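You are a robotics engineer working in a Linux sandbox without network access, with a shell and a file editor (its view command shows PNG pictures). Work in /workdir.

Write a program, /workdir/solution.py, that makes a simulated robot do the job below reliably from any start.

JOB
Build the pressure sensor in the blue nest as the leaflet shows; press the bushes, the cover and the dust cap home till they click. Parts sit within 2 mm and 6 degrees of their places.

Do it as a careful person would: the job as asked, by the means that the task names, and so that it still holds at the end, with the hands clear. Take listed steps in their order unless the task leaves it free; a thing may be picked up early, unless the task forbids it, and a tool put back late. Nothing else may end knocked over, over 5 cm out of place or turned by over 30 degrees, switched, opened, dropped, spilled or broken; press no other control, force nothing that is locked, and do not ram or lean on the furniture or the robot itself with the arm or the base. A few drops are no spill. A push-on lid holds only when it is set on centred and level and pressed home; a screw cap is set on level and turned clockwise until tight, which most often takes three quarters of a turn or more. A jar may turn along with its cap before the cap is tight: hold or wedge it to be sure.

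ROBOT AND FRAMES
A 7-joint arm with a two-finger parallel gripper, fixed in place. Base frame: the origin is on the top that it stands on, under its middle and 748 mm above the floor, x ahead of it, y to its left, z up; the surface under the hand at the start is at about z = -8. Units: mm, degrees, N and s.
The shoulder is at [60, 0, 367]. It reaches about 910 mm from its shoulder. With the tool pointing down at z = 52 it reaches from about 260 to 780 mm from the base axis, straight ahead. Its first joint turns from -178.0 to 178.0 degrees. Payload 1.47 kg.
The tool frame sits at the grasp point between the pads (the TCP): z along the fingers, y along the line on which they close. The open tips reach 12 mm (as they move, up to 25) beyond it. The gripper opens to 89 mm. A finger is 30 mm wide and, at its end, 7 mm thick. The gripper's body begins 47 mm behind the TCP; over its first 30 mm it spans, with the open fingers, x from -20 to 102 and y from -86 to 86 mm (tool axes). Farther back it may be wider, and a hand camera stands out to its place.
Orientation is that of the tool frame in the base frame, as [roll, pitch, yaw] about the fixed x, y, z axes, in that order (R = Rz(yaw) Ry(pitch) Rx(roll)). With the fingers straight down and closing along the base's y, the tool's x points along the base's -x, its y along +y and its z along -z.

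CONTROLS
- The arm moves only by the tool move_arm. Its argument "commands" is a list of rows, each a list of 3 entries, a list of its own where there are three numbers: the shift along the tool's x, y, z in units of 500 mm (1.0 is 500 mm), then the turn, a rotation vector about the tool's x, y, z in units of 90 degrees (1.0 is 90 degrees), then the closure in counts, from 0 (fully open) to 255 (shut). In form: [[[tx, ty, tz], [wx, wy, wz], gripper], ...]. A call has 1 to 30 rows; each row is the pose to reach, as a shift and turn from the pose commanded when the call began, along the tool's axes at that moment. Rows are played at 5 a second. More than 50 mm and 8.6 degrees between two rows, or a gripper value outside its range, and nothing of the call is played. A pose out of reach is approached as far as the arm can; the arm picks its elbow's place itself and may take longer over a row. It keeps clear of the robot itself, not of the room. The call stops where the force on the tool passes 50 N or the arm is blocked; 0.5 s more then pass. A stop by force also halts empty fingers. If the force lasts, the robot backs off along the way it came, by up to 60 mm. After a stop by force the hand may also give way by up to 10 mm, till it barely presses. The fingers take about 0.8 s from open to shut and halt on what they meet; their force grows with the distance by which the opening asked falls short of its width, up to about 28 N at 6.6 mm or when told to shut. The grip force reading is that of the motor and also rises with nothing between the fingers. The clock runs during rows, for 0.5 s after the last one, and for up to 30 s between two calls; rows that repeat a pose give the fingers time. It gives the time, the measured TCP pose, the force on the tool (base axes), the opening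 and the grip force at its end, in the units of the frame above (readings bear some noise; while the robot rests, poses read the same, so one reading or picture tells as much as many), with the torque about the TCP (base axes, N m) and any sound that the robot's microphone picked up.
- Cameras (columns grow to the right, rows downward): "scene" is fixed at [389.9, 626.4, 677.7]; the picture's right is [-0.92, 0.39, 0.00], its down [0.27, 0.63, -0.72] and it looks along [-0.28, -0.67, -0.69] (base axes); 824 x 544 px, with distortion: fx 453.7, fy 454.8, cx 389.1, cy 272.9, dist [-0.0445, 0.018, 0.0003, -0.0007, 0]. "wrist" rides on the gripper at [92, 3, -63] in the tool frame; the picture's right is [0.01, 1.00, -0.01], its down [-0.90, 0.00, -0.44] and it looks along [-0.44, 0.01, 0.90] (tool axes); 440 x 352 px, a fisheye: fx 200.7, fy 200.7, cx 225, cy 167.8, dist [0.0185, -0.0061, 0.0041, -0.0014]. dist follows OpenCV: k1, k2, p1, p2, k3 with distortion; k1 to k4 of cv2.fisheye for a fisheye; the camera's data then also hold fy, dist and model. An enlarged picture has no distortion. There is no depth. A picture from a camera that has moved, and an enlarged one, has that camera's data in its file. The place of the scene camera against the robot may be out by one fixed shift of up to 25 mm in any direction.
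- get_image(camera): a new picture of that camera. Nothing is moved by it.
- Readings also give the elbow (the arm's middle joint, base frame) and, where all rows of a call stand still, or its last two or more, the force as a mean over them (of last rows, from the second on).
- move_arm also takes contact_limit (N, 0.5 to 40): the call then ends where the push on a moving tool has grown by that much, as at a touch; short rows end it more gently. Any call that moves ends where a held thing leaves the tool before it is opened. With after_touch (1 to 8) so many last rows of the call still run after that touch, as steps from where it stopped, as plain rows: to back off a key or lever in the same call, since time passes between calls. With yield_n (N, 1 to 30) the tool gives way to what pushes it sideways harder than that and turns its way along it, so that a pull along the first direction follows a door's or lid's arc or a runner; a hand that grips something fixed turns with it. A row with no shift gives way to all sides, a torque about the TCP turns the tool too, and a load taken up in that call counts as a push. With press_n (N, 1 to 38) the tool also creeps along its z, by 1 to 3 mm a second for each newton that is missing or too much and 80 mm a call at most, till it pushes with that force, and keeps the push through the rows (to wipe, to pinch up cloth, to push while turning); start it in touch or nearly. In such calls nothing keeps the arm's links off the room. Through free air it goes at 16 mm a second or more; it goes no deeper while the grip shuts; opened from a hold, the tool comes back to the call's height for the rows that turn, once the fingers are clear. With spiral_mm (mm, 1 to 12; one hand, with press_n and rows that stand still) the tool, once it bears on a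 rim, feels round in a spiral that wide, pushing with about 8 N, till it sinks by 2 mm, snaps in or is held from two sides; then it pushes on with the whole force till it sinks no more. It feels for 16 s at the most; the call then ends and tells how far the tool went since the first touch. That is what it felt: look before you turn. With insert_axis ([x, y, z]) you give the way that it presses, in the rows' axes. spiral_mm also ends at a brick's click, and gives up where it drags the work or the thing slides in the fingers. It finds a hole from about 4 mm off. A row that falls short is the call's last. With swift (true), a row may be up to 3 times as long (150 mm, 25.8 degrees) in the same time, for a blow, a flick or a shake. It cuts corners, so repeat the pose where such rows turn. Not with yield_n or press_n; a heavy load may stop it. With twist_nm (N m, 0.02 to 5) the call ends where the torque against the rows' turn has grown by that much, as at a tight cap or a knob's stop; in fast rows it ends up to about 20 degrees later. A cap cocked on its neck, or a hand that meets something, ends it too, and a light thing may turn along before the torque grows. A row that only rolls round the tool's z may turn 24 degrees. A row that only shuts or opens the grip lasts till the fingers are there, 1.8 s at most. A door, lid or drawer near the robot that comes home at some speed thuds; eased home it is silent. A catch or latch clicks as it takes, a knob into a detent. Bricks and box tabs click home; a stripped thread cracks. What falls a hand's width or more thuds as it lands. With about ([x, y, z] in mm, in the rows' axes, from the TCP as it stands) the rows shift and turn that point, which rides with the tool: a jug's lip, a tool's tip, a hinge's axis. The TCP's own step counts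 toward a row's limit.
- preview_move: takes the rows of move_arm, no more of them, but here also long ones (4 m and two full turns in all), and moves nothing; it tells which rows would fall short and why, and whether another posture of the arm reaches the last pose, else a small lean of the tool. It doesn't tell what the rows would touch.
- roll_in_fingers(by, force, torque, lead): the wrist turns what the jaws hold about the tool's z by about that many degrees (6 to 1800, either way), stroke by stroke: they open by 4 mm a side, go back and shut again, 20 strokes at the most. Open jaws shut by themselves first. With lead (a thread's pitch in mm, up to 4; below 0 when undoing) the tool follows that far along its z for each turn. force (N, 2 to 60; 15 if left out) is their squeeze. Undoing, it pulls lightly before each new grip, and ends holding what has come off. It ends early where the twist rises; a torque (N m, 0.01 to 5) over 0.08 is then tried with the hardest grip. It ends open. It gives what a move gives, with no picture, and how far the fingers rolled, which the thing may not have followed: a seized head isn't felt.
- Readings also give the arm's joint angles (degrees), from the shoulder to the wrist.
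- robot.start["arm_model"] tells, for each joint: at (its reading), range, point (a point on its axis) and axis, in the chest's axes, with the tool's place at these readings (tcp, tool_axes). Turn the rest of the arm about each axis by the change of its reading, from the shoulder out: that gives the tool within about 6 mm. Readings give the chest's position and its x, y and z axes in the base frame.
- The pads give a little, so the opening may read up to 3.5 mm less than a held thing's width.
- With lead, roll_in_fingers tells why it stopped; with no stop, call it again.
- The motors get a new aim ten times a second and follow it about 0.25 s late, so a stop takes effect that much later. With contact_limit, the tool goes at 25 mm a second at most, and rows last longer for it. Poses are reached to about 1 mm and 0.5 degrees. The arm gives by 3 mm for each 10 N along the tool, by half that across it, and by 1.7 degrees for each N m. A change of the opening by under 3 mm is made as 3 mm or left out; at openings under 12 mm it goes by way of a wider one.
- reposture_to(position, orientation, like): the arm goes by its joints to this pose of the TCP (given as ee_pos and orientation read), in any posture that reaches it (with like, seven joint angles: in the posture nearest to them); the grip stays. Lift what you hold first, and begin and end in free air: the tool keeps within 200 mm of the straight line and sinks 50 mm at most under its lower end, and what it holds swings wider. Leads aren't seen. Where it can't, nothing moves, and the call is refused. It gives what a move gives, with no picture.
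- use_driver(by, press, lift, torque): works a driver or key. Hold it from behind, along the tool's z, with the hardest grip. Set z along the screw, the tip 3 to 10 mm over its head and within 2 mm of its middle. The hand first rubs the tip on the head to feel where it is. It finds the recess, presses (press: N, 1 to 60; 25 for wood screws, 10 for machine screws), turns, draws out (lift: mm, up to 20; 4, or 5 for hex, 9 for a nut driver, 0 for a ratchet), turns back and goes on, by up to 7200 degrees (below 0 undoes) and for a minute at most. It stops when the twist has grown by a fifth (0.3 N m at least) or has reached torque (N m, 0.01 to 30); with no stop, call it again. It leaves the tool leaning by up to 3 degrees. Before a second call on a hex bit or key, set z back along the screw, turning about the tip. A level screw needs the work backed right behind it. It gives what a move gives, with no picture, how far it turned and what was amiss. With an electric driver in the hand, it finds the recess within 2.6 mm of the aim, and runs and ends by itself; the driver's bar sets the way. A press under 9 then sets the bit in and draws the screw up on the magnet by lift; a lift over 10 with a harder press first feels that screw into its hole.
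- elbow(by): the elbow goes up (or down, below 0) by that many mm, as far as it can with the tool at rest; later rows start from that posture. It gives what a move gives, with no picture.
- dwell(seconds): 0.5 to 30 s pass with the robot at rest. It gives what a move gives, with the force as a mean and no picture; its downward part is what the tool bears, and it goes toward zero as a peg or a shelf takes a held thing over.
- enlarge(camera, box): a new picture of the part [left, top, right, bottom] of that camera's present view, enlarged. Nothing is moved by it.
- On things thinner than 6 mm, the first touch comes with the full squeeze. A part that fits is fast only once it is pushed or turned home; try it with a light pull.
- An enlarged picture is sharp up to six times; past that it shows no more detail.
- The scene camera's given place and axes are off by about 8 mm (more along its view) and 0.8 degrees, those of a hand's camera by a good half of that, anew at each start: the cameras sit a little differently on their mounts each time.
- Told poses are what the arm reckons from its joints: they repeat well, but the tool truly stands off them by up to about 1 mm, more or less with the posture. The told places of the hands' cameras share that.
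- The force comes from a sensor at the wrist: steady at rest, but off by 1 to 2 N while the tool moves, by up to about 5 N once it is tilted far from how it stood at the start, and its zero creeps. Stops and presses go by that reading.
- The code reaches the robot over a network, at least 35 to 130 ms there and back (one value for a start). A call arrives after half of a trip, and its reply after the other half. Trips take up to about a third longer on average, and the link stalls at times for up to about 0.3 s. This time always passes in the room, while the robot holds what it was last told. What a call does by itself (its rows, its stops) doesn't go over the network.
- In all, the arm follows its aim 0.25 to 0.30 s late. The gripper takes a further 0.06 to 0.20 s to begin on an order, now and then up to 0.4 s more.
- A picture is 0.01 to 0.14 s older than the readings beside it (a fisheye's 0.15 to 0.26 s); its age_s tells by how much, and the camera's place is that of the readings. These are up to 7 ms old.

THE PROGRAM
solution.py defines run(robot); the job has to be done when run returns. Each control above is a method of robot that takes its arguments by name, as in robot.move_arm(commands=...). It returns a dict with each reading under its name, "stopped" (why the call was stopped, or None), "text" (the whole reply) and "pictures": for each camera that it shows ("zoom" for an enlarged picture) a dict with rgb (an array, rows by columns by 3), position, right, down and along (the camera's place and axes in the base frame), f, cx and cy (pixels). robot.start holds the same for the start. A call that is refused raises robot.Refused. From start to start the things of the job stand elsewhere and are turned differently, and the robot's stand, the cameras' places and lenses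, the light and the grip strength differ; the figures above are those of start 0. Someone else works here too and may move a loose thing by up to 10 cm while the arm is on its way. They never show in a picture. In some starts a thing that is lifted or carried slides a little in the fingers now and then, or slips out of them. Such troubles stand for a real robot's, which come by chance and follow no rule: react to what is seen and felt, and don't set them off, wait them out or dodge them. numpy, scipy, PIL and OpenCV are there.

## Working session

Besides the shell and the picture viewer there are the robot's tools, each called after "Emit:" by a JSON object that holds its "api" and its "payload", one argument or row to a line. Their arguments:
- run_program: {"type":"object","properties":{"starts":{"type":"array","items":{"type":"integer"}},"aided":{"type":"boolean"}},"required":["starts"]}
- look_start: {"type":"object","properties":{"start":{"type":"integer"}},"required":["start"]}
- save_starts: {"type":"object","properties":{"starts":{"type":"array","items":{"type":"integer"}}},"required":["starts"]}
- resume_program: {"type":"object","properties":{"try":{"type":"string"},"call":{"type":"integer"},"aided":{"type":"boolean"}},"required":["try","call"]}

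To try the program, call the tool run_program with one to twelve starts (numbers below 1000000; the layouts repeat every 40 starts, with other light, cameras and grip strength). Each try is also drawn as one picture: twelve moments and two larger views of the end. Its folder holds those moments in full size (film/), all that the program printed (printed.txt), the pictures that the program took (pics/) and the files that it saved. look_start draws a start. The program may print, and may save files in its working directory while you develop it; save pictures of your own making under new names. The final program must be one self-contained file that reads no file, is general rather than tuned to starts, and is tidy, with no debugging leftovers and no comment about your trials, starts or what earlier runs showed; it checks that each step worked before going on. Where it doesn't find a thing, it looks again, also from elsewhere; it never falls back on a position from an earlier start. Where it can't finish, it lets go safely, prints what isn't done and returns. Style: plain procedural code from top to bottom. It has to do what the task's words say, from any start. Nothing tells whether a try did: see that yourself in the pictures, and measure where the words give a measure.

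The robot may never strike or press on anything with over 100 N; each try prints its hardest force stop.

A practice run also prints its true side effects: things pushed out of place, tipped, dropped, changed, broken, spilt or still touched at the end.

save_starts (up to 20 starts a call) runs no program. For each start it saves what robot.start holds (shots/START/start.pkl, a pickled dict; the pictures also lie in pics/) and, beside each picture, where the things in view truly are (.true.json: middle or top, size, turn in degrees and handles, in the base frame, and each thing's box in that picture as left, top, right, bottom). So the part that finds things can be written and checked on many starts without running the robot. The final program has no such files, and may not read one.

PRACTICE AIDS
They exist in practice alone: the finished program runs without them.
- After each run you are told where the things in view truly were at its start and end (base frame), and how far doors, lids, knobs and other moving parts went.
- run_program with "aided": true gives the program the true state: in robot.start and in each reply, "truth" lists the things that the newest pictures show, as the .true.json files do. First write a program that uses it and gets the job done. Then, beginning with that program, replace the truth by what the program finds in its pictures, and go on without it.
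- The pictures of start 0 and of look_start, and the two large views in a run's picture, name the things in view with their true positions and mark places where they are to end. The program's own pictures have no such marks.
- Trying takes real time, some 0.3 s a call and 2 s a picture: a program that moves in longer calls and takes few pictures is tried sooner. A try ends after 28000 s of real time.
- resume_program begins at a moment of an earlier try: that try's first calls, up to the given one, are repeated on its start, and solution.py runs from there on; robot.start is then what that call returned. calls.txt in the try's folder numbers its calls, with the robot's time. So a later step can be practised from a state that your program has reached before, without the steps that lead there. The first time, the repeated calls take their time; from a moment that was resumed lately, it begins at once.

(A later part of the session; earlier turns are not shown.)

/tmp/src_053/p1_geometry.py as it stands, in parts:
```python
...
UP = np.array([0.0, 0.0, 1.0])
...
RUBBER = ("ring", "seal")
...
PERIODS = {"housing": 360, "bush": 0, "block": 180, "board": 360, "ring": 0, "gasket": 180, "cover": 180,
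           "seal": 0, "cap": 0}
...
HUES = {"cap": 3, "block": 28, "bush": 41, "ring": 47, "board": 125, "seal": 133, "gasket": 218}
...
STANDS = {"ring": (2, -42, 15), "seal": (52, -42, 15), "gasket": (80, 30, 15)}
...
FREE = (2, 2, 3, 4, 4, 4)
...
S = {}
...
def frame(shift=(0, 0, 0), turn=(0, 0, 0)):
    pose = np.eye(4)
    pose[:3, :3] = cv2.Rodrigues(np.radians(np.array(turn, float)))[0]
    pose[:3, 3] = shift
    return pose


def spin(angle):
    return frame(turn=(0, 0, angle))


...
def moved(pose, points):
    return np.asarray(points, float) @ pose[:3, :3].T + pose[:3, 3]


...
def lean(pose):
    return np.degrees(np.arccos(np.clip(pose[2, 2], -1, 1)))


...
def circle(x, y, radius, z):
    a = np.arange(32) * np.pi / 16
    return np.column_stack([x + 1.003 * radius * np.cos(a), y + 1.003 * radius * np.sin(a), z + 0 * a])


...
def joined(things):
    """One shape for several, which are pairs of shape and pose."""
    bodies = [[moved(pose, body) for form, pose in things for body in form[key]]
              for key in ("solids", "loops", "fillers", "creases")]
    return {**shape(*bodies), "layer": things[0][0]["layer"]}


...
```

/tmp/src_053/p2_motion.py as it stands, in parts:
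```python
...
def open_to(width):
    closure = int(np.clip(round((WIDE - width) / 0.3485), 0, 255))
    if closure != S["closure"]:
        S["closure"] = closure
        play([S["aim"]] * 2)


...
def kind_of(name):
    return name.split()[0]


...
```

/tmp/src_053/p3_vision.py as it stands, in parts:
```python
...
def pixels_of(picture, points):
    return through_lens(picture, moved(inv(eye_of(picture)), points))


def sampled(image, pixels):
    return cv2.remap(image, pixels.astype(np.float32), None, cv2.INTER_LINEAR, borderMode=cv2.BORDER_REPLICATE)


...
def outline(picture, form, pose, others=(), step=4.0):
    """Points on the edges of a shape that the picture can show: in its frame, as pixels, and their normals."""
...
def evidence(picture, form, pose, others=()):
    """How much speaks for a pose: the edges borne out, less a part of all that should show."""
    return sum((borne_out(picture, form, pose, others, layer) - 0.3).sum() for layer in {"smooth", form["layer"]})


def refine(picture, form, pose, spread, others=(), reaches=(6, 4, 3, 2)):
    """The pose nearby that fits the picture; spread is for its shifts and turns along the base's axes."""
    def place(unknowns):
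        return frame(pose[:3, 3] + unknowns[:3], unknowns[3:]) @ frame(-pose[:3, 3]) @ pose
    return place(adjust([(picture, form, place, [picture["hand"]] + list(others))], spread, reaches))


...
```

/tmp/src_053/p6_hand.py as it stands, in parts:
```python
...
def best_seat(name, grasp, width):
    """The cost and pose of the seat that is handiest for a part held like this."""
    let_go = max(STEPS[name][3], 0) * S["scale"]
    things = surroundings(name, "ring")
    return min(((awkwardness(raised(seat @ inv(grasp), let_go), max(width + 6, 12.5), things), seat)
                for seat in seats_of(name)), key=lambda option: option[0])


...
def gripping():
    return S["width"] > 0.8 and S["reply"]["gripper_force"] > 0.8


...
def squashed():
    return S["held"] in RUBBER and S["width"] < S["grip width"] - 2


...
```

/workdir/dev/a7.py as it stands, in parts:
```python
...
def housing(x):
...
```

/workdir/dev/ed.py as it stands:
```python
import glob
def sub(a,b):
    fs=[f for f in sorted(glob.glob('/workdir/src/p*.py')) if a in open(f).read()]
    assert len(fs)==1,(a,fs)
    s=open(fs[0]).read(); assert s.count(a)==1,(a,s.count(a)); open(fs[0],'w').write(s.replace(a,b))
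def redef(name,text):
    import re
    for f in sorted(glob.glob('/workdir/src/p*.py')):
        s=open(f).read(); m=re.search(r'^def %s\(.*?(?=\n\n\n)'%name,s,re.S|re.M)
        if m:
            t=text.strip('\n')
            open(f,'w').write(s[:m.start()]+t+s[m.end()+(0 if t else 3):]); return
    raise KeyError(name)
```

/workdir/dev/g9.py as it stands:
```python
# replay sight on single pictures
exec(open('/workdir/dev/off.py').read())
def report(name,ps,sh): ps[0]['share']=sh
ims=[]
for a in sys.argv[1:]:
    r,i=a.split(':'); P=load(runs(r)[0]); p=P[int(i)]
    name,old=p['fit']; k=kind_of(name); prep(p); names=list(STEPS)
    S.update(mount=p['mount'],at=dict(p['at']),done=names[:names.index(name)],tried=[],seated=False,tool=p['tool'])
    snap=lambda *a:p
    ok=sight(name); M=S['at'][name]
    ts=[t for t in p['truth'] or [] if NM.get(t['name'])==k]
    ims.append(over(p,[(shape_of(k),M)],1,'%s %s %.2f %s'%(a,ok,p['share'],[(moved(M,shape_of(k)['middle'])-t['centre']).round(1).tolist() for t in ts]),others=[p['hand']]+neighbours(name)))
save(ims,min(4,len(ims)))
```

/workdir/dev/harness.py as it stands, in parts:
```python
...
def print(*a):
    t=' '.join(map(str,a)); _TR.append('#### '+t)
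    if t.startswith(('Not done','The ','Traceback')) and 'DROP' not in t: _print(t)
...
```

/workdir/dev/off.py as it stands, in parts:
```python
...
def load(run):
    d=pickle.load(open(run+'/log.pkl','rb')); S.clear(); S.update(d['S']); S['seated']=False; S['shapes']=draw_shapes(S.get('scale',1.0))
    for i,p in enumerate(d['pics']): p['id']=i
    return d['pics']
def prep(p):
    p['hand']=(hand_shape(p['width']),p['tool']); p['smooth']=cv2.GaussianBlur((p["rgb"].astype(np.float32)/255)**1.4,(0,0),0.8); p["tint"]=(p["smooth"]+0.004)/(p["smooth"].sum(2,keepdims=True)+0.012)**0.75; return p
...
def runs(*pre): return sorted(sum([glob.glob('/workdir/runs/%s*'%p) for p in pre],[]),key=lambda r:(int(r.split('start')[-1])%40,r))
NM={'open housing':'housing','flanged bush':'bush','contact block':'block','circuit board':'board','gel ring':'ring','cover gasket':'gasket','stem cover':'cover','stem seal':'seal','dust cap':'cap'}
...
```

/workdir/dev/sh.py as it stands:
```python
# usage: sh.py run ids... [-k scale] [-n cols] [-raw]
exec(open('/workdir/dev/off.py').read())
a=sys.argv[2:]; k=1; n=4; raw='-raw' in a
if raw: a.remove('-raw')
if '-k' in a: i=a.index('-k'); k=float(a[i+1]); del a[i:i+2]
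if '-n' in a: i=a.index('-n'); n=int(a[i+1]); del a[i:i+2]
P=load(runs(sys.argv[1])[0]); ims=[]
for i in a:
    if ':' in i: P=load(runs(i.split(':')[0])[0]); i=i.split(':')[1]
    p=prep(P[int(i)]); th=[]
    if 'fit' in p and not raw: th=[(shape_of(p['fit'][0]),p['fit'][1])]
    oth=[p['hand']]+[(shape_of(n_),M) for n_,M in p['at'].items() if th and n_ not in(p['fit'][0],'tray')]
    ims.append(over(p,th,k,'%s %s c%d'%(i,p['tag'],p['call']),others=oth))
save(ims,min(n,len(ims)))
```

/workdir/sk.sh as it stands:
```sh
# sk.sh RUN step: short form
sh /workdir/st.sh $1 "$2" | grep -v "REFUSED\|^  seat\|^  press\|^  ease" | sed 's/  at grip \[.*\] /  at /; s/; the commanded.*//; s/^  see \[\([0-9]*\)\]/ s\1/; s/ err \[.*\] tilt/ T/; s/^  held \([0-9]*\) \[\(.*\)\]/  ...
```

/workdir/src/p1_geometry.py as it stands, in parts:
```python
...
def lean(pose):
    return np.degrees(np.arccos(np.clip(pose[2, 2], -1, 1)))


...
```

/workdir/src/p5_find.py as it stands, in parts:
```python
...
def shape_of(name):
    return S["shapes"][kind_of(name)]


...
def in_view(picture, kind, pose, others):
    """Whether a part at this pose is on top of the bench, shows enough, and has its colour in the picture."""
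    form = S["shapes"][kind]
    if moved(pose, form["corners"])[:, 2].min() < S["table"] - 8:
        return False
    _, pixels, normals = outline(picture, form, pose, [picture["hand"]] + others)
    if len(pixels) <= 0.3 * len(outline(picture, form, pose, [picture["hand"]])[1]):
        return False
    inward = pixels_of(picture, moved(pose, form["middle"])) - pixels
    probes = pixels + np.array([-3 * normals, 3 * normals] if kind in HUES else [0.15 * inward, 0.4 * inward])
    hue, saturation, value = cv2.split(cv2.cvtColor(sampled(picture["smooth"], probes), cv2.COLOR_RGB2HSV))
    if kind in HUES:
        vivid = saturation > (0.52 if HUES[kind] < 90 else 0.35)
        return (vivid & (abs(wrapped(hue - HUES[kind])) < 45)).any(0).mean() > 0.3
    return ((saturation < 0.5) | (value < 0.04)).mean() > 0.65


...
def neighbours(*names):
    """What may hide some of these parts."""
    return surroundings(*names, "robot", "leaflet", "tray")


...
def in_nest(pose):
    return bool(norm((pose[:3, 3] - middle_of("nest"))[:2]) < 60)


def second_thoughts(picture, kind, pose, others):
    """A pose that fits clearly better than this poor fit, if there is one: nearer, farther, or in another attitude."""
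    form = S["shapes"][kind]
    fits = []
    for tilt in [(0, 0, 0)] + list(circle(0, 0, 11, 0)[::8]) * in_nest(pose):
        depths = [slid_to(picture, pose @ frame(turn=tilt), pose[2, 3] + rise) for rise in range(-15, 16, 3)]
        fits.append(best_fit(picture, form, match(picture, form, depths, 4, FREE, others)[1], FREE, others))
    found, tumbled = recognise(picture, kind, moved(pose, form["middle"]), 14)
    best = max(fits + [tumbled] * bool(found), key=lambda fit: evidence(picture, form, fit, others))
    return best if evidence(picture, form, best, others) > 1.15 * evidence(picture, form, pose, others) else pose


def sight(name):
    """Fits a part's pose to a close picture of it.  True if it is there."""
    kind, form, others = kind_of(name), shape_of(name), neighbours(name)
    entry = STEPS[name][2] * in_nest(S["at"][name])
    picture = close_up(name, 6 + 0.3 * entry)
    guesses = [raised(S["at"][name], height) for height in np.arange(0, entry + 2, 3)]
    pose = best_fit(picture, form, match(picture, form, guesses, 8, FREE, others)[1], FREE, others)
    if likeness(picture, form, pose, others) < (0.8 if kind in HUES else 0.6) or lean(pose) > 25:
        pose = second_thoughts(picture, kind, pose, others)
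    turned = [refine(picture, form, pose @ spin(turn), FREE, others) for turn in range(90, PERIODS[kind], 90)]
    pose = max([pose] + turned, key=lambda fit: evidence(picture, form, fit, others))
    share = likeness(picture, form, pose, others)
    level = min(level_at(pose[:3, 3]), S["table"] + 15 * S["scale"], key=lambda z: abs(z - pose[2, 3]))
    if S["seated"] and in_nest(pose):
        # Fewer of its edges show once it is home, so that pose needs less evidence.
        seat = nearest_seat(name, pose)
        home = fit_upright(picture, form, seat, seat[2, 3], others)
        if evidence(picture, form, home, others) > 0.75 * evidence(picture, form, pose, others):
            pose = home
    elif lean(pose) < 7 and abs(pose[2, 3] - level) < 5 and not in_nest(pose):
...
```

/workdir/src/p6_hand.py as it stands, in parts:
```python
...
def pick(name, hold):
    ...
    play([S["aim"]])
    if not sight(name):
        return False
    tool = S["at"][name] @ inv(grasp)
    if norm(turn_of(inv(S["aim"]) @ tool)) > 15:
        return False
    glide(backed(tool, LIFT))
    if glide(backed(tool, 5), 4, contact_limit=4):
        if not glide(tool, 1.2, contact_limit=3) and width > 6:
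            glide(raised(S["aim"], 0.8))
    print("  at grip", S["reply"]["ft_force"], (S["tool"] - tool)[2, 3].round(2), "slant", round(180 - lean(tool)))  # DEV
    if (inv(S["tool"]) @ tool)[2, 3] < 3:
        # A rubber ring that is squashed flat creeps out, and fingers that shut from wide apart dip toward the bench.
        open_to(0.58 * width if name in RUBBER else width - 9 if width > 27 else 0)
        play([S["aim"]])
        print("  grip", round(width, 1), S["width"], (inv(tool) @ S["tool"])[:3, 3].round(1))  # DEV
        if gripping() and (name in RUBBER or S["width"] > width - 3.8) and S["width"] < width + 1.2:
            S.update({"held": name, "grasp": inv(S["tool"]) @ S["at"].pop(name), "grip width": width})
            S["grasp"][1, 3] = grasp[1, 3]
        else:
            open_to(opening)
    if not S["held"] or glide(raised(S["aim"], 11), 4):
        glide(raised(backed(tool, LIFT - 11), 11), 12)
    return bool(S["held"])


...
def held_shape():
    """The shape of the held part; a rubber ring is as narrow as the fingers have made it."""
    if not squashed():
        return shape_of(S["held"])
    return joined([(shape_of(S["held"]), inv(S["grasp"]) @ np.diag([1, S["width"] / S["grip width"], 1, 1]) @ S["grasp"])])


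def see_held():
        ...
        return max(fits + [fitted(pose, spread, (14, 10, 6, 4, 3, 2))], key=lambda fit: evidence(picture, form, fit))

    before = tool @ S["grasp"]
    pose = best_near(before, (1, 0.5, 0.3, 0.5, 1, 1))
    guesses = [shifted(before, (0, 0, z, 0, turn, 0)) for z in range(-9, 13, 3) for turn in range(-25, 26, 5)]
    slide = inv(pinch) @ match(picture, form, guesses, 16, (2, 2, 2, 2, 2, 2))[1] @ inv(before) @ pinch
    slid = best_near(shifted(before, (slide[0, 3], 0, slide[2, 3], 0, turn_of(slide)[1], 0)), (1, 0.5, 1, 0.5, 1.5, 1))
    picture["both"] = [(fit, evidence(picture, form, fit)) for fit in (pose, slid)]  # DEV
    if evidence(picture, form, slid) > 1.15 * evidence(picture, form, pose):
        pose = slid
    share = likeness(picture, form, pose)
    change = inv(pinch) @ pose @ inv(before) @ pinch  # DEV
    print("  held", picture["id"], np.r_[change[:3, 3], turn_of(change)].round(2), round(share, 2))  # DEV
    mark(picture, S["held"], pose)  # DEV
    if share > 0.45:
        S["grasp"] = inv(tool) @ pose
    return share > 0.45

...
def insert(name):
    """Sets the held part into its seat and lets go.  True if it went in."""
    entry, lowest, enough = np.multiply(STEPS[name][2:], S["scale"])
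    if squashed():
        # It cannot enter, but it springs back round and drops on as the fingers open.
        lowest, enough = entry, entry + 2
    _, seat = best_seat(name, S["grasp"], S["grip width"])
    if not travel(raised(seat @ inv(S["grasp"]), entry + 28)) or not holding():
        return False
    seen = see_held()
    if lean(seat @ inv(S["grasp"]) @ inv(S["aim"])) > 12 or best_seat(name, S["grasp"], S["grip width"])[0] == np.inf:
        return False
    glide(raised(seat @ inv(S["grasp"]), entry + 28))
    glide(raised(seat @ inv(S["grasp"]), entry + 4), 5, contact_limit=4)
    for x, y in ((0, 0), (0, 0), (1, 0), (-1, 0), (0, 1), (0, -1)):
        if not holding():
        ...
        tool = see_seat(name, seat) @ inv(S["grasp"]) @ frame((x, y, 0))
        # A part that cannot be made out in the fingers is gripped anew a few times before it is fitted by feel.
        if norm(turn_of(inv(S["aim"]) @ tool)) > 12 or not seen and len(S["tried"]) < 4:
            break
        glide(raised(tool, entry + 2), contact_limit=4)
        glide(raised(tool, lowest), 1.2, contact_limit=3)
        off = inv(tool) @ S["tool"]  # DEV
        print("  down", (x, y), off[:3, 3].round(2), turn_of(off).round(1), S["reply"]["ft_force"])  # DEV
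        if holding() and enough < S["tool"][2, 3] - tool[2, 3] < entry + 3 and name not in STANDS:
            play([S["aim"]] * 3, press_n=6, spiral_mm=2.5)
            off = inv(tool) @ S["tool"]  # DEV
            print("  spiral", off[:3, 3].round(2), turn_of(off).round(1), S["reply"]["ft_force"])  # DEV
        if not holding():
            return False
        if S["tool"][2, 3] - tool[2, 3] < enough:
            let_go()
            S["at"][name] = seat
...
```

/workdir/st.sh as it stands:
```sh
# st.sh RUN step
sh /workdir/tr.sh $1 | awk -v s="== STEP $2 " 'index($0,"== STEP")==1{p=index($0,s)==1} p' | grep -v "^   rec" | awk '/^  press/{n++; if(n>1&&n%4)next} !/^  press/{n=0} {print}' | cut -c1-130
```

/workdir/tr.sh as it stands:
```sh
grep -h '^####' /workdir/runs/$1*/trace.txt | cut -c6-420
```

```bash
cd /workdir && cat > /tmp/e2.py <<'E'
exec(open('/workdir/dev/ed.py').read())
sub('''contact_limit=3) and width > 6:
''','''contact_limit=3) and width > 27:
''')
sub('''open_to(0.58 * width if name in RUBBER else''','''open_to(width - 7.5 if name in RUBBER else''')
sub('''        if gripping() and (name in RUBBER or S["width"] > width - 3.8) and S["width"] < width + 1.2:
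''','''        soft = name in RUBBER and S["reply"]["gripper_force"] < 8
        if gripping() and (soft or S["width"] > width - 3.8) and S["width"] < width + 1.2:
''')
sub('''    return joined([(shape_of(S["held"]), inv(S["grasp"]) @ np.diag([1, S["width"] / S["grip width"], 1, 1]) @ S["grasp"])])
''','''    squash = np.diag([1, (S["width"] + 0.6) / S["grip width"], 1, 1])
    return joined([(shape_of(S["held"]), inv(S["grasp"]) @ squash @ S["grasp"])])
''')
sub('''    if evidence(picture, form, slid) > 1.15 * evidence(picture, form, pose):
''','''    if evidence(picture, form, slid) > 1.15 * evidence(picture, form, pose) and not squashed():
''')
sub('''    _, seat = best_seat(name, S["grasp"], S["grip width"])
''','''    # Soft parts would be dragged by a search, and fingers on the block's ends would wedge in the housing.
    feeling = name not in STANDS and not (name == "block" and S["grip width"] > 15)
    _, seat = best_seat(name, S["grasp"], S["grip width"])
''')
sub(''' < entry + 3 and name not in STANDS:''',''' < entry + 3 and feeling:''')
sub('''    for tilt in [(0, 0, 0)] + list(circle(0, 0, 11, 0)[::8]) * in_nest(pose):
''','''    for tilt in [(0, 0, 0)] + [*circle(0, 0, 11, 0)[::8], *circle(0, 0, 23, 0)[::4]] * in_nest(pose):
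''')
sub('''    turned = [refine(picture, form, pose @ spin(turn), FREE, others) for turn in range(90, PERIODS[kind], 90)]
    pose = max([pose] + turned, key=lambda fit: evidence(picture, form, fit, others))
''','''    turns = [UP * angle for angle in range(90, PERIODS[kind], 90)] + [(180, 0, 0)] * (lean(pose) > 25)
    turned = [refine(picture, form, pose @ frame(form["middle"], turn) @ frame(-form["middle"]), FREE, others)
              for turn in turns]
    pose = max([pose] + turned, key=lambda fit: evidence(picture, form, fit, others))
''')
E
python3 /tmp/e2.py; sh sk.sh 053_start205 cover | cut -c1-1500; python3 dev/sh.py 053_start205 151 152 155 160 165 170 -n 6
```

```text
== STEP cover call 637; s149 0.85 lean 0.0 T 0
M [265.3 -31.5 2.7] t 1270.5; s150 0.87 lean 0.0 T 0; at -0.06 slant 10; grip 14.8 14.4;The DROP cover 4 call 654;LOST cover 0.0 [ 363. -154. 59.]; s151 0.4 lean 0.0 T 25; s152 0.58 lean 9.0 T 25
M [ 9.2 11.6 9. ] t 1318.7; s153 0.48 lean 9.0 T 25; s155 0.49 lean 9.0 T 25; s156 0.56 lean 7.1 T 25
M [ 9.9 11.5 7.2] t 1355.7; s157 0.47 lean 7.1 T 25; s159 0.44 lean 7.1 T 25; s160 0.51 lean 8.2 T 25
M [10.2 11.6 8.3] t 1392.2; s161 0.47 lean 8.2 T 25; s163 0.48 lean 8.2 T 25; s164 0.52 lean 19.7 T 25
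M [11.6 16.4 19.7] t 1428.5; s165 0.45 lean 19.7 T 25; s167 0.44 lean 19.7 T 25; s168 0.53 lean 20.7 T 25
M [ 9.5 12.7 20.8] t 1465.8; s169 0.3 lean 20.7 T 25; s171 0.46 lean 20.7 T 25; s172 0.53 lean 21.0 T 25
M [10.1 15.3 21.1] t 1503.8; s173 0.45 lean 21.0 T 25; s175 0.45 lean 21.0 T 25; s176 0.54 lean 21.1 T 25
M [10.2 15.6 21.2] t 1542.7; s177 0.52 lean 21.1 T 25; s179 0.47 lean 21.1 T 25; s180 0.56 lean 21.2 T 25
M [10.3 15.7 21.2] t 1580.8; s181 0.31 lean 21.2 T 25; s183 0.46 lean 21.2 T 25; s184 0.55 lean 21.3 T 25
M [10.3 15.9 21.4] t 1614.6; s185 0.3 lean 21.3 T 25; s187 0.43 lean 21.3 T 25; s188 0.55 lean 21.5 T 25
M [10.5 15.9 21.5] t 1648.8; s189 0.33 lean 21.5 T 25;Not done STEP cover call 784;Not done: the cover could not be fitted. Still to be fitted: cover, seal, cap.;
```

View /workdir/view/s.png

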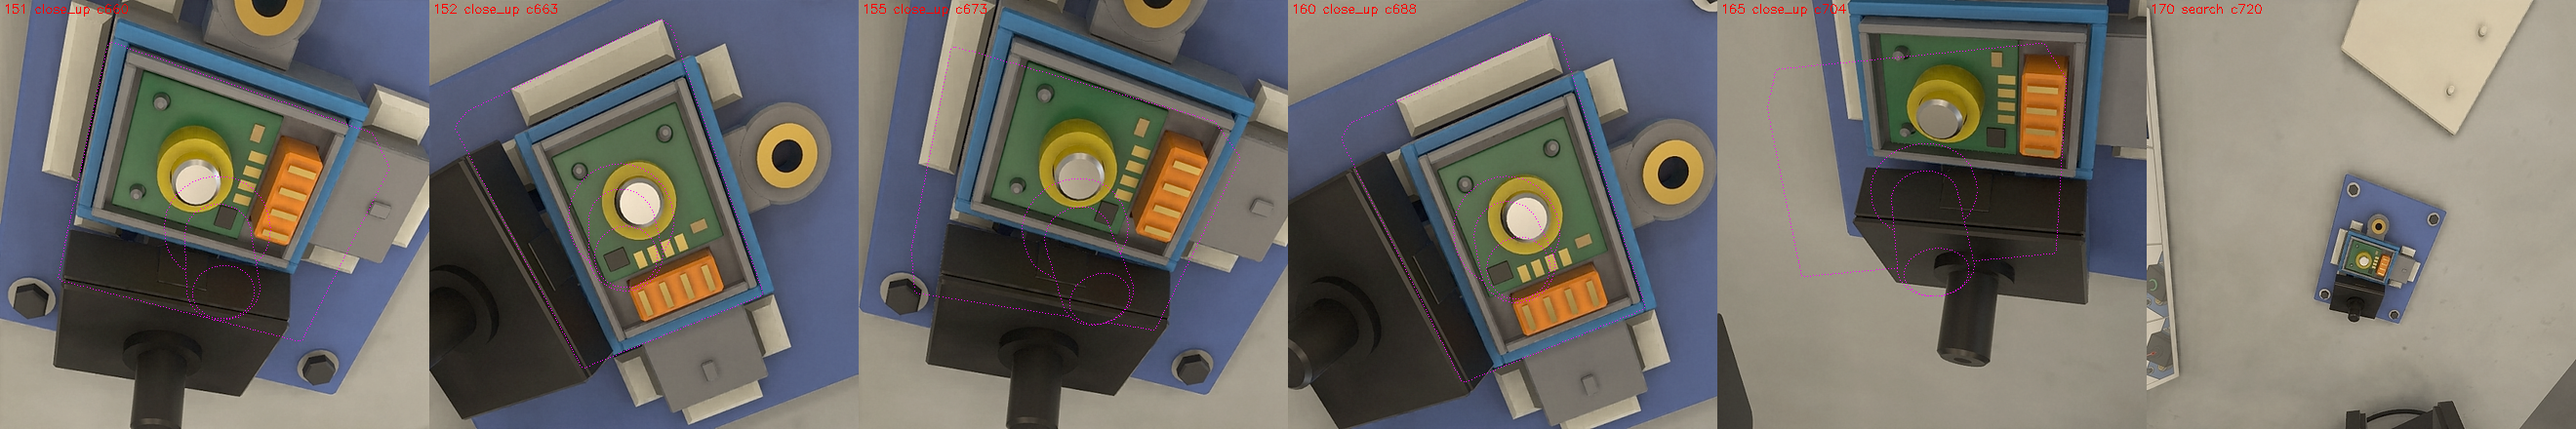

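```bash
cd /workdir && cat > dev/h2.py <<'E'
exec(open('/workdir/dev/off.py').read())
R={}
for r in runs(*sys.argv[1:]):
    P=load(r)
    for i,p in enumerate(P):
        if p['tag'] not in('close_up','examine') or 'fit' not in p: continue
        name,M=p['fit']; k=kind_of(name)
        if k in HUES: continue
        prep(p); S.update(mount=p['mount'],at=dict(p['at']),table=p['table']); form=shape_of(k)
        _,px,nm=outline(p,form,M,[p['hand']]+neighbours(name))
        if len(px)<5: continue
        inward=pixels_of(p,moved(M,form['middle']))-px
        o=[]
        for sh in ((.15,.4),(.15,.4,.65)):
            h,s,v=cv2.split(cv2.cvtColor(sampled(p['smooth'],px+np.array([a*inward for a in sh])),cv2.COLOR_RGB2HSV))
            o.append(((s<.5)|(v<.04)).mean())
        o+=[((s<.55)|(v<.1)).mean(),np.percentile(s,85),np.percentile(v,50),np.percentile(v,85)]
        ts=[t for t in p['truth'] or [] if NM.get(t['name'])==k]
        e=min([norm(t['centre']-moved(M,shape_of(k)['middle'])) for t in ts]+[99])
        R.setdefault((k,e<6),[]).append(o)
        if e<6 and o[2]<.85: print(r[14:],i,k,np.array(o))
        for q in('smooth','tint'): p.pop(q,None)
for k,v in R.items(): print(k,len(v)); print(np.percentile(v,[0,2,10,50,90,98,100],axis=0).T)
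E
python3 dev/h2.py 053 051 045 044 043 042 041
```

```text
('housing', np.True_) 252
[[0.97 0.97 0.98 1.   1.   1.   1.  ]
 [0.98 0.98 0.99 1.   1.   1.   1.  ]
 [0.99 0.99 0.99 1.   1.   1.   1.  ]
 [0.05 0.07 0.09 0.14 0.22 0.24 0.27]
 [0.1  0.13 0.16 0.21 0.27 0.3  0.35]
 [0.13 0.15 0.2  0.26 0.32 0.37 0.45]]
('cover', np.True_) 300
[[0.98 1.   1.   1.   1.   1.   1.  ]
 [0.99 1.   1.   1.   1.   1.   1.  ]
 [1.   1.   1.   1.   1.   1.   1.  ]
 [0.11 0.12 0.18 0.3  0.4  0.44 0.46]
 [0.01 0.02 0.03 0.04 0.08 0.11 0.12]
 [0.02 0.04 0.04 0.07 0.11 0.13 0.15]]
('housing', np.False_) 20
[[0.06 0.06 0.09 0.95 1.   1.   1.  ]
 [0.05 0.05 0.06 0.97 1.   1.   1.  ]
 [0.06 0.06 0.07 0.99 1.   1.   1.  ]
 [0.11 0.13 0.15 0.35 0.66 0.68 0.7 ]
 [0.17 0.18 0.22 0.29 0.37 0.4  0.41]
 [0.22 0.23 0.26 0.33 0.42 0.43 0.44]]
('cover', np.False_) 44
[[0.15 0.3  0.48 0.72 0.99 1.   1.  ]
 [0.15 0.3  0.44 0.71 0.99 1.   1.  ]
 [0.16 0.36 0.52 0.77 0.99 1.   1.  ]
 [0.21 0.24 0.3  0.66 0.83 0.91 0.96]
 [0.02 0.04 0.06 0.21 0.38 0.46 0.56]
 [0.05 0.06 0.23 0.42 0.59 0.61 0.62]]
```

```bash
cd /workdir && cat > /tmp/e3.py <<'E'
exec(open('/workdir/dev/ed.py').read())
sub('''    probes = pixels + np.array([-3 * normals, 3 * normals] if kind in HUES else [0.15 * inward, 0.4 * inward])
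''','''    probes = pixels + (np.multiply.outer((-3, 3), normals) if kind in HUES else np.multiply.outer((0.15, 0.4, 0.65), inward))
''')
sub('''    return ((saturation < 0.5) | (value < 0.04)).mean() > 0.65
''','''    grey = (saturation < 0.55) & (value < (0.26 if kind == "cover" else 1))
    return (grey | (value < 0.1)).mean() > 0.85
''')
E
python3 /tmp/e3.py; python3 dev/g9.py 053_start205:151 053_start205:152 053_start205:160 053_start205:164 053_start205:168 053_start205:177 053_start217:121 053_start217:125; sh sk.sh 053_start205 gasket | cut -c1-900; sh sk.sh 051_start161 gasket | cut -c1-900
```

```text
   rec 151 cover [(0, 0.45, 61), (89, 0.55, 74), (130, 0.52, 63), (14, 0.34, 19), (33, 0.38, 37), (59, 0.47, 57)]
== STEP gasket call 468; s122 0.98 lean 0.0 T 0
M [363.5 -12.7 0.2] t 1005.7; s123 0.99 lean 0.0 T 0; at 0.57 slant 0; grip 3.6 3.6; h124 [-0.3 0.32 -0.06 0. 0.02 -0.05] 0.91; h125 [ 0.18 -0.35 -0.09 -0.11 0.17 -0.02] 0.91; down (0, 0) [-0.49 0.08 -9.84] [-0.1 0.2 0. ] [0.3, 0.1, 0.7]; s127 0.84 lean 2.8 T 2
M [0.4 7.3 2.8] t 1042.7; ! 517 [360.7, -153.7, 50.6] stopped in row 5: the held thing left the tool; s130 0.89 lean 6.3 T 6
M [0.6 3.2 6.3] t 1081.0; s133 0.92 lean 7.1 T 7
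M [0.7 3.6 7.1] t 1120.0; square 49.8 65.9 0.1 [0.7, 0.2, 1.1]; square 49.8 61.9 0.1 [0.5, 0.2, 1.3]; square 49.8 58.0 0.0 [0.7, 0.2, 1.2]; square 49.8 54.0 0.0 [0.6, 0.1, 1.1]; square 49.8 50.0 0.1 [0.7, -0.2, 1.3]; square 49.8 58.0 0.1 [0.7, 0.1, 1.0]; square 63.6 80.0 0.1 [0.6, 0.0, 1.2]; square 63.6 76.0 0.0 [0.6, 0.1, 1.1]; square 63.6 72.0 0.1 [0.6, 0.1, 1.2]; square 63.6 68.0 0.0 [0.5, 0.2, 1.2]; square 63.6 64.0 0.0 [0.6, 0.0, 1.1]; square 63.6 72.0 0.1 [0.6, 0.1, 1.0]; s137 0.91 lean 7.1 T 7
M [0.5 3.5 7.1] t 1167.1; s140 0.88 lean 7.1 T 7
M [0.5 3.6 7.1] t 1183.3; square 49.8 65.9 0.0 [0.7, -0.1, 1.4]; square 49.8 61.9 0.1 [0.4, -0.2, 1.3]; square 49.8 58.0 0.1 [0.7, -0.1, 1.2]; square 49.8 54.0 0.1 [0.8, -0.1, 1.1]; square 49.8 50.0 0.1 [0.8, 0.1, 1.2]; square 49.8 58.0 0.1 [1.0, -0.1, 1.3]; square 63.6 80.0 0.0 [0.7, 0.0, 1.3]; square 63.6 76.0 0.0 [0.8, 0.1, 1.3]; square 63.6 72.0 0.1 [0.8, 0.0, 1.3]; square 63.6 68.0 0.0 [0.9, 0.0, 1.3]; square 63.6 64.0 0.1 [0.9, 0.1, 1.4]; square 63.6 72.0 0.0 [0.8, 0.1, 1.1]; s144 0.92 lean 7.2 T 7
M [0.4 3.2 7.2] t 1227.8; ! 630 [362.2, -155.4, 51.5] stopped in row 6: the held thing left the tool; s147 0.9 lean 0.0 T 1
M [0.6 0.3 0.2] t 1264.3;
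== STEP gasket call 265; s69 0.99 lean 0.0 T 0
M [340.6 -13.9 11.5] t 416.1; s70 0.99 lean 0.0 T 0; at 0.68 slant 0; grip 3.8 3.9; h71 [ 0.71 0.04 0.27 -0.25 -0.04 -0.41] 0.86; h72 [-0.31 0.05 0.01 0.06 -0.19 -0.04] 0.9; down (0, 0) [ -0.02 -0.2 -10.25] [0.1 0.1 0.1] [0.1, 1.5, 0.9]; s74 0.92 lean 1.8 T 1
M [0.1 8.2 1.8] t 457.4; ! 316 [443.8, -85.5, 52.0] stopped in row 6: the held thing left the tool; s77 0.81 lean 1.0 T 1
M [0.2 1.6 1. ] t 497.1; ! 337 [444.4, -84.3, 51.5] stopped in row 5: the held thing left the tool; s80 0.86 lean 0.9 T 1
M [0.5 1.5 0.9] t 530.5; s83 0.85 lean 0.7 T 1
M [0.4 1.5 0.7] t 549.1; ! 364 [444.9, -86.0, 51.8] stopped in row 5: the held thing left the tool; s86 0.83 lean 0.7 T 0
M [0.4 1.5 0.7] t 578.8; ! 385 [444.2, -83.6, 51.4] stopped in row 6: the held thing left the tool; s89 0.86 lean 0.0 T 0
M [0.3 0.3 0.1] t 612.4;Traceback (most recent call last):
  File "/workdir/dev/g9.py", line 10, in <module>
    ok=sight(name); M=S['at'][name]
  File "<string>", line 1063, in sight
TypeError: can't multiply sequence by non-int of type 'numpy.bool'
```

View /workdir/view/s.png

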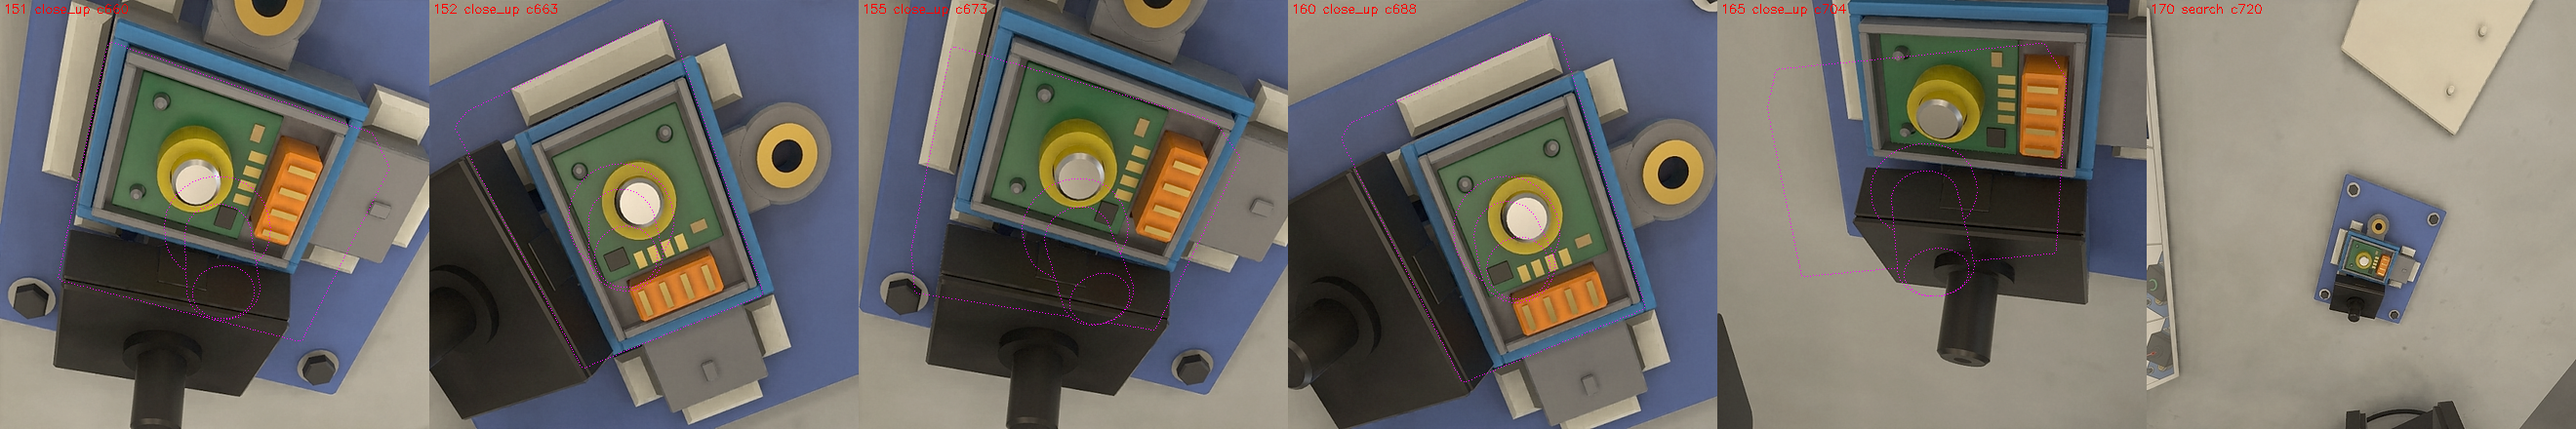

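```bash
cd /workdir && cat > /tmp/e4.py <<'E'
exec(open('/workdir/dev/ed.py').read())
sub('''    return np.degrees(np.arccos(np.clip(pose[2, 2], -1, 1)))
''','''    return float(np.degrees(np.arccos(np.clip(pose[2, 2], -1, 1))))
''')
E
python3 /tmp/e4.py; python3 dev/g9.py 053_start205:151 053_start205:152 053_start205:160 053_start205:164 053_start205:168 053_start205:177 053_start217:121 053_start217:125 | grep -v rec; sh st.sh 053_start205 gasket | grep "press\|misfit\|ease"| cut -c1-100;  sh st.sh 051_start161 gasket | grep "press\|misfit\|ease"| cut -c1-100
```

```text
gasket misfit [363.5 -12.7   0.2] t 1005.7
gasket misfit [0.4 7.3 2.8] t 1042.7
  press 7.58 [-0.1  0.1] [0.1, 0.4, 3.6] False 44.8
  press 6.88 [ 0.3 -0.2] [1.3, -0.2, 7.4] False 45.6
  press 2.48 [ 0.2 -1.3] [1.7, 1.5, 7.5] False 46.4
  press 0.48 [-0.3 -1.1] [0.3, 2.7, 12.6] False 46.4
  ease 1.28 [-0.2 -1.5] [0.5, 0.4, -0.2] 45.2
gasket misfit [0.6 3.2 6.3] t 1081.0
  press 3.1 [0.5 0.2] [0.5, 0.3, 1.4] True 45.2
  press 0.4 [0.4 0.6] [0.1, 0.4, 1.8] True 45.2
  press -0.4 [0.4 0.5] [1.4, 1.5, 8.0] True 46.0
  ease 0.8 [0.8 0.9] [1.0, 0.3, -0.2] 45.2
gasket misfit [0.7 3.6 7.1] t 1120.0
gasket misfit [0.5 3.5 7.1] t 1167.1
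gasket misfit [0.5 3.6 7.1] t 1183.3
gasket misfit [0.4 3.2 7.2] t 1227.8
  press 5.89 [-0.2 -1.2] [1.5, -0.5, 3.2] True 44.8
  press 3.89 [ 0.2 -2.2] [0.2, 0.3, 7.0] True 45.6
  press 1.79 [-0.  -1.7] [0.1, 0.8, 11.6] True 45.6
  ease 2.29 [-0.2 -0.7] [0.9, -0.1, 1.2] 44.1
gasket misfit [0.6 0.3 0.2] t 1264.3
gasket misfit [340.6 -13.9  11.5] t 416.1
gasket misfit [0.1 8.2 1.8] t 457.4
  press 8.7 [-0.1 -0.1] [2.2, 1.6, 3.0] False 48.7
  press 7.9 [-0.1 -0.2] [1.0, 1.8, 7.6] False 49.3
  press 6.4 [-0.4 -0.3] [0.5, 2.4, 13.4] False 50.1
  press 3.4 [-0.2 -1.1] [0.3, 1.3, 16.3] False 50.4
  ease 1.5 [-1.1 -1.6] [0.0, 1.4, 0.9] 48.7
gasket misfit [0.2 1.6 1. ] t 497.1
  press 1.41 [0.2 0.4] [2.1, 1.7, 3.1] True 48.7
  press 1.11 [0.1 0.6] [1.0, 2.0, 8.3] True 49.3
  ease 1.11 [1. 1.] [-0.2, 0.7, 1.6] 48.7
gasket misfit [0.5 1.5 0.9] t 530.5
gasket misfit [0.4 1.5 0.7] t 549.1
  press 0.89 [-0.4 -0.2] [1.5, 1.0, 3.1] True 48.4
  press 0.19 [-0.5 -0.6] [0.7, 0.3, 9.5] True 49.3
  ease 1.29 [-0.9 -0.8] [0.2, 1.1, 0.7] 48.4
gasket misfit [0.4 1.5 0.7] t 578.8
  press 0.92 [0.  0.7] [1.0, -0.1, 2.6] True 48.7
  press 0.12 [0.2 1.3] [1.5, 1.1, 7.4] True 48.7
  ease 0.92 [0.6 1.7] [0.1, 1.1, 0.9] 48.7
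gasket misfit [0.3 0.3 0.1] t 612.4
```

View /workdir/view/s.png

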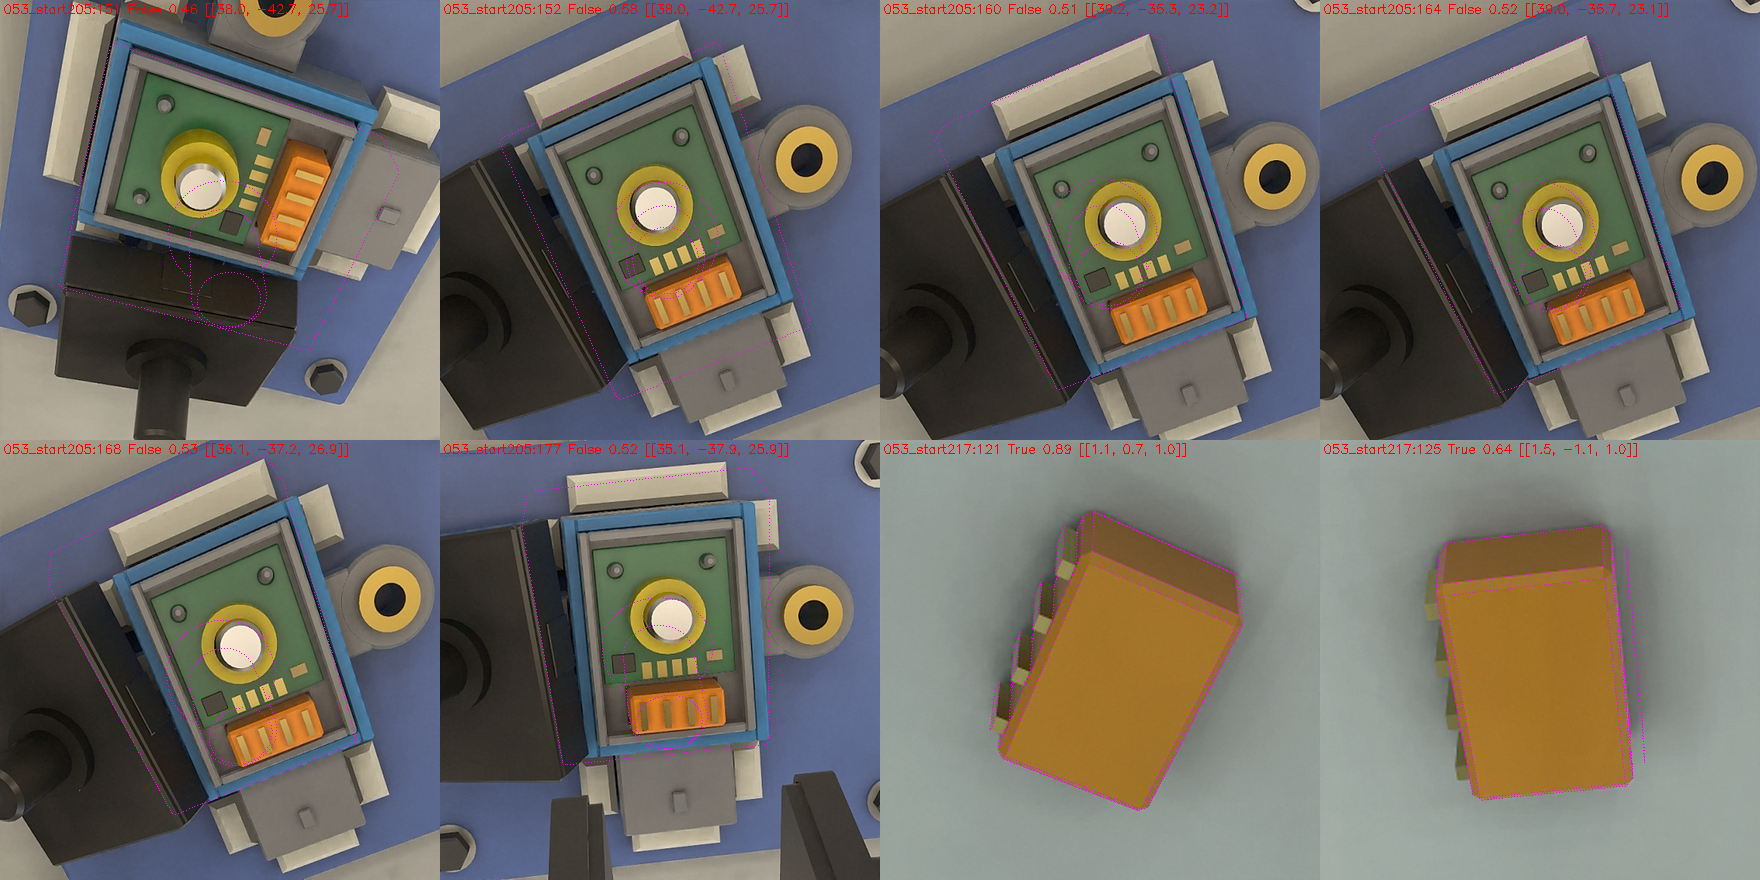

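```bash
cd /workdir && python3 dev/sh.py 053_start205 127 128 130 131 133 147 -n 6; awk '$1>=492 && $1<=541' runs/053_start205/trace.txt | cut -c1-95 | grep -v "^####"| sed 's/ mov//'
```

```text
492 1039.0 [384.7, -135.3, 65.6] [179.9, 0.1, -51.0] F[0.5, -0.2, 0.7] w12.7 g0.0 j[-21, 16
493 1040.4 [384.4, -135.5, 108.0] [179.9, 0.0, -51.0] F[0.4, -0.2, 0.7] w12.7 g0.1 j[-20, 7
494 1041.9 rep [341.1, -150.4, 139.6] [179.9, 14.8, -26.9] F[0.5, -0.2, 0.4] w12.7 g0.1 j[-25, 
495 1042.7 [341.1, -150.4, 139.6] [179.8, 14.9, -27.0] F[0.5, -0.3, 0.6] w12.7 g0.0 j[-25, 
498 1047.1 [341.1, -150.4, 139.5] [179.8, 14.9, -27.0] F[0.6, -0.3, 0.8] w44.8 g0.0 j[-25, 
499 1049.3 rep [362.7, -154.0, 78.3] [179.9, 0.1, 39.6] F[0.3, -0.3, 1.2] w44.8 g0.1 j[-26, 12,
500 1051.2 [363.0, -153.8, 61.3] [-180.0, 0.0, 39.4] F[0.6, 0.1, 0.9] w44.8 g0.1 j[-27, 16,
502 1053.6 [362.0, -154.8, 60.3] [-180.0, 0.0, 39.4] F[0.7, 0.2, 0.8] w44.8 g0.1 j[-27, 16,
503 1055.4 [361.8, -154.7, 57.0] [-180.0, 0.0, 39.4] F[0.5, -0.1, 1.5] w44.8 g0.2 j[-27, 17
504 1056.7 [361.8, -154.8, 56.9] [179.9, 0.0, 39.4] F[0.1, 0.4, 3.6] w44.8 g0.1 j[-27, 17, 
505 1057.9 [361.8, -154.8, 56.7] [179.9, -0.1, 39.4] F[1.1, 1.1, 5.4] w44.8 g0.4 j[-27, 17,
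506 1059.2 [361.9, -154.5, 56.3] [179.9, -0.2, 39.4] F[0.0, -0.3, 7.9] w45.2 g1.1 j[-27, 17
507 1060.5 [361.9, -154.4, 56.2] [179.8, -0.2, 39.4] F[1.3, -0.2, 7.4] w45.6 g2.0 j[-28, 17
508 1061.8 [361.9, -154.4, 56.0] [179.9, -0.3, 39.4] F[1.4, 1.9, 10.0] w45.6 g1.9 j[-28, 17
509 1063.0 [361.7, -154.7, 55.0] [179.7, -0.2, 39.3] F[0.6, 0.2, 10.2] w45.6 g1.3 j[-27, 18
510 1064.3 [361.9, -154.9, 54.7] [179.7, -0.1, 39.3] F[0.1, -0.3, 12.6] w46.0 g1.9 j[-27, 1
511 1066.2 [361.1, -153.6, 51.8] [179.6, -0.2, 39.6] F[1.7, 1.5, 7.5] w46.4 g5.4 j[-27, 18,
512 1067.5 [361.2, -153.7, 51.6] [179.8, -0.2, 39.6] F[-0.6, 2.2, 11.4] w46.4 g4.7 j[-28, 1
513 1068.8 [361.0, -154.1, 50.9] [179.7, -0.2, 39.6] F[0.5, 2.3, 11.5] w46.4 g4.9 j[-28, 19
514 1070.0 [361.0, -154.1, 50.4] [179.7, -0.2, 39.6] F[0.3, 2.8, 12.4] w46.4 g5.2 j[-28, 19
515 1071.3 [360.9, -154.0, 49.8] [179.7, -0.2, 39.6] F[0.3, 2.7, 12.6] w46.4 g5.2 j[-28, 19
516 1072.6 [360.9, -154.0, 48.7] [179.7, -0.2, 39.6] F[0.1, 2.9, 14.1] w46.4 g5.2 j[-28, 19
517 1074.1 [360.7, -153.7, 50.6] [179.7, -0.2, 39.6] F[0.5, 0.4, -0.2] w45.2 g1.5 j[-28, 19
518 1075.4 [360.7, -153.8, 50.7] [179.7, -0.2, 39.6] F[0.7, 0.3, 1.0] w50.0 g0.1 j[-28, 19,
519 1076.9 [360.5, -153.8, 62.9] [179.7, -0.2, 39.6] F[0.8, 0.1, 0.8] w50.0 g0.1 j[-28, 16,
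520 1078.0 [361.3, -155.1, 81.3] [-179.9, 0.1, 39.6] F[0.7, 0.1, 0.9] w50.0 g0.1 j[-27, 11,
521 1080.2 rep [341.3, -151.1, 139.5] [180.0, 15.0, -26.8] F[0.7, -0.1, 0.6] w50.0 g0.0 j[-20, 
522 1081.0 [341.3, -151.0, 139.3] [180.0, 15.0, -26.7] F[0.6, 0.0, 0.6] w50.0 g0.0 j[-20, 4
525 1085.8 [341.4, -150.2, 139.3] [180.0, 15.0, -26.7] F[0.7, 0.0, 0.9] w45.2 g0.1 j[-20, 4
526 1089.0 rep [363.0, -153.8, 74.9] [179.9, 0.2, -140.5] F[0.9, 0.4, 1.0] w45.2 g0.0 j[-26, 13
527 1090.8 [363.3, -154.1, 58.7] [179.9, 0.2, -140.4] F[0.7, -0.1, 1.1] w45.2 g0.0 j[-26, 1
529 1093.2 [362.6, -153.0, 57.3] [179.9, 0.1, -140.4] F[0.7, -0.3, 0.9] w45.2 g0.0 j[-26, 1
530 1095.1 [363.0, -153.0, 53.6] [179.9, 0.1, -140.4] F[0.8, 0.3, 1.2] w45.2 g0.2 j[-26, 18
531 1096.4 [362.5, -153.1, 52.5] [179.9, 0.1, -140.4] F[0.5, 0.3, 1.4] w45.2 g0.3 j[-26, 18
532 1097.7 [362.6, -152.9, 52.0] [179.9, 0.1, -140.4] F[0.3, 0.0, 1.3] w45.2 g0.3 j[-26, 18
533 1099.0 [362.5, -153.0, 50.8] [179.9, 0.1, -140.4] F[0.2, 0.2, 1.6] w45.2 g0.3 j[-26, 19
534 1100.2 [362.3, -152.8, 49.8] [179.9, 0.1, -140.4] F[0.1, 0.4, 1.8] w45.2 g0.7 j[-26, 19
535 1101.5 [362.3, -152.7, 49.4] [180.0, 0.1, -140.4] F[-0.1, 0.5, 3.3] w45.2 g0.3 j[-26, 1
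536 1102.8 [362.3, -152.8, 49.3] [-179.9, 0.2, -140.4] F[0.8, 1.0, 5.6] w45.6 g0.1 j[-26, 1
537 1104.0 [362.4, -152.9, 49.0] [-179.8, 0.2, -140.4] F[0.2, 1.1, 8.2] w46.0 g1.8 j[-26, 1
538 1105.3 [362.4, -152.9, 49.0] [-179.7, 0.2, -140.3] F[1.4, 1.5, 8.0] w46.0 g2.4 j[-26, 1
539 1107.2 [362.2, -152.7, 48.9] [-179.3, 0.2, -140.3] F[-1.5, 2.3, 12.9] w45.2 g26.3 j[-25
540 1109.1 [362.2, -152.6, 48.4] [-179.0, 0.3, -140.3] F[0.5, 1.4, 11.4] w46.0 g5.4 j[-25, 
541 1110.3 [362.5, -152.9, 48.3] [-179.2, 0.2, -140.3] F[-0.9, 2.7, 15.9] w46.7 g6.4 j[-25,
```

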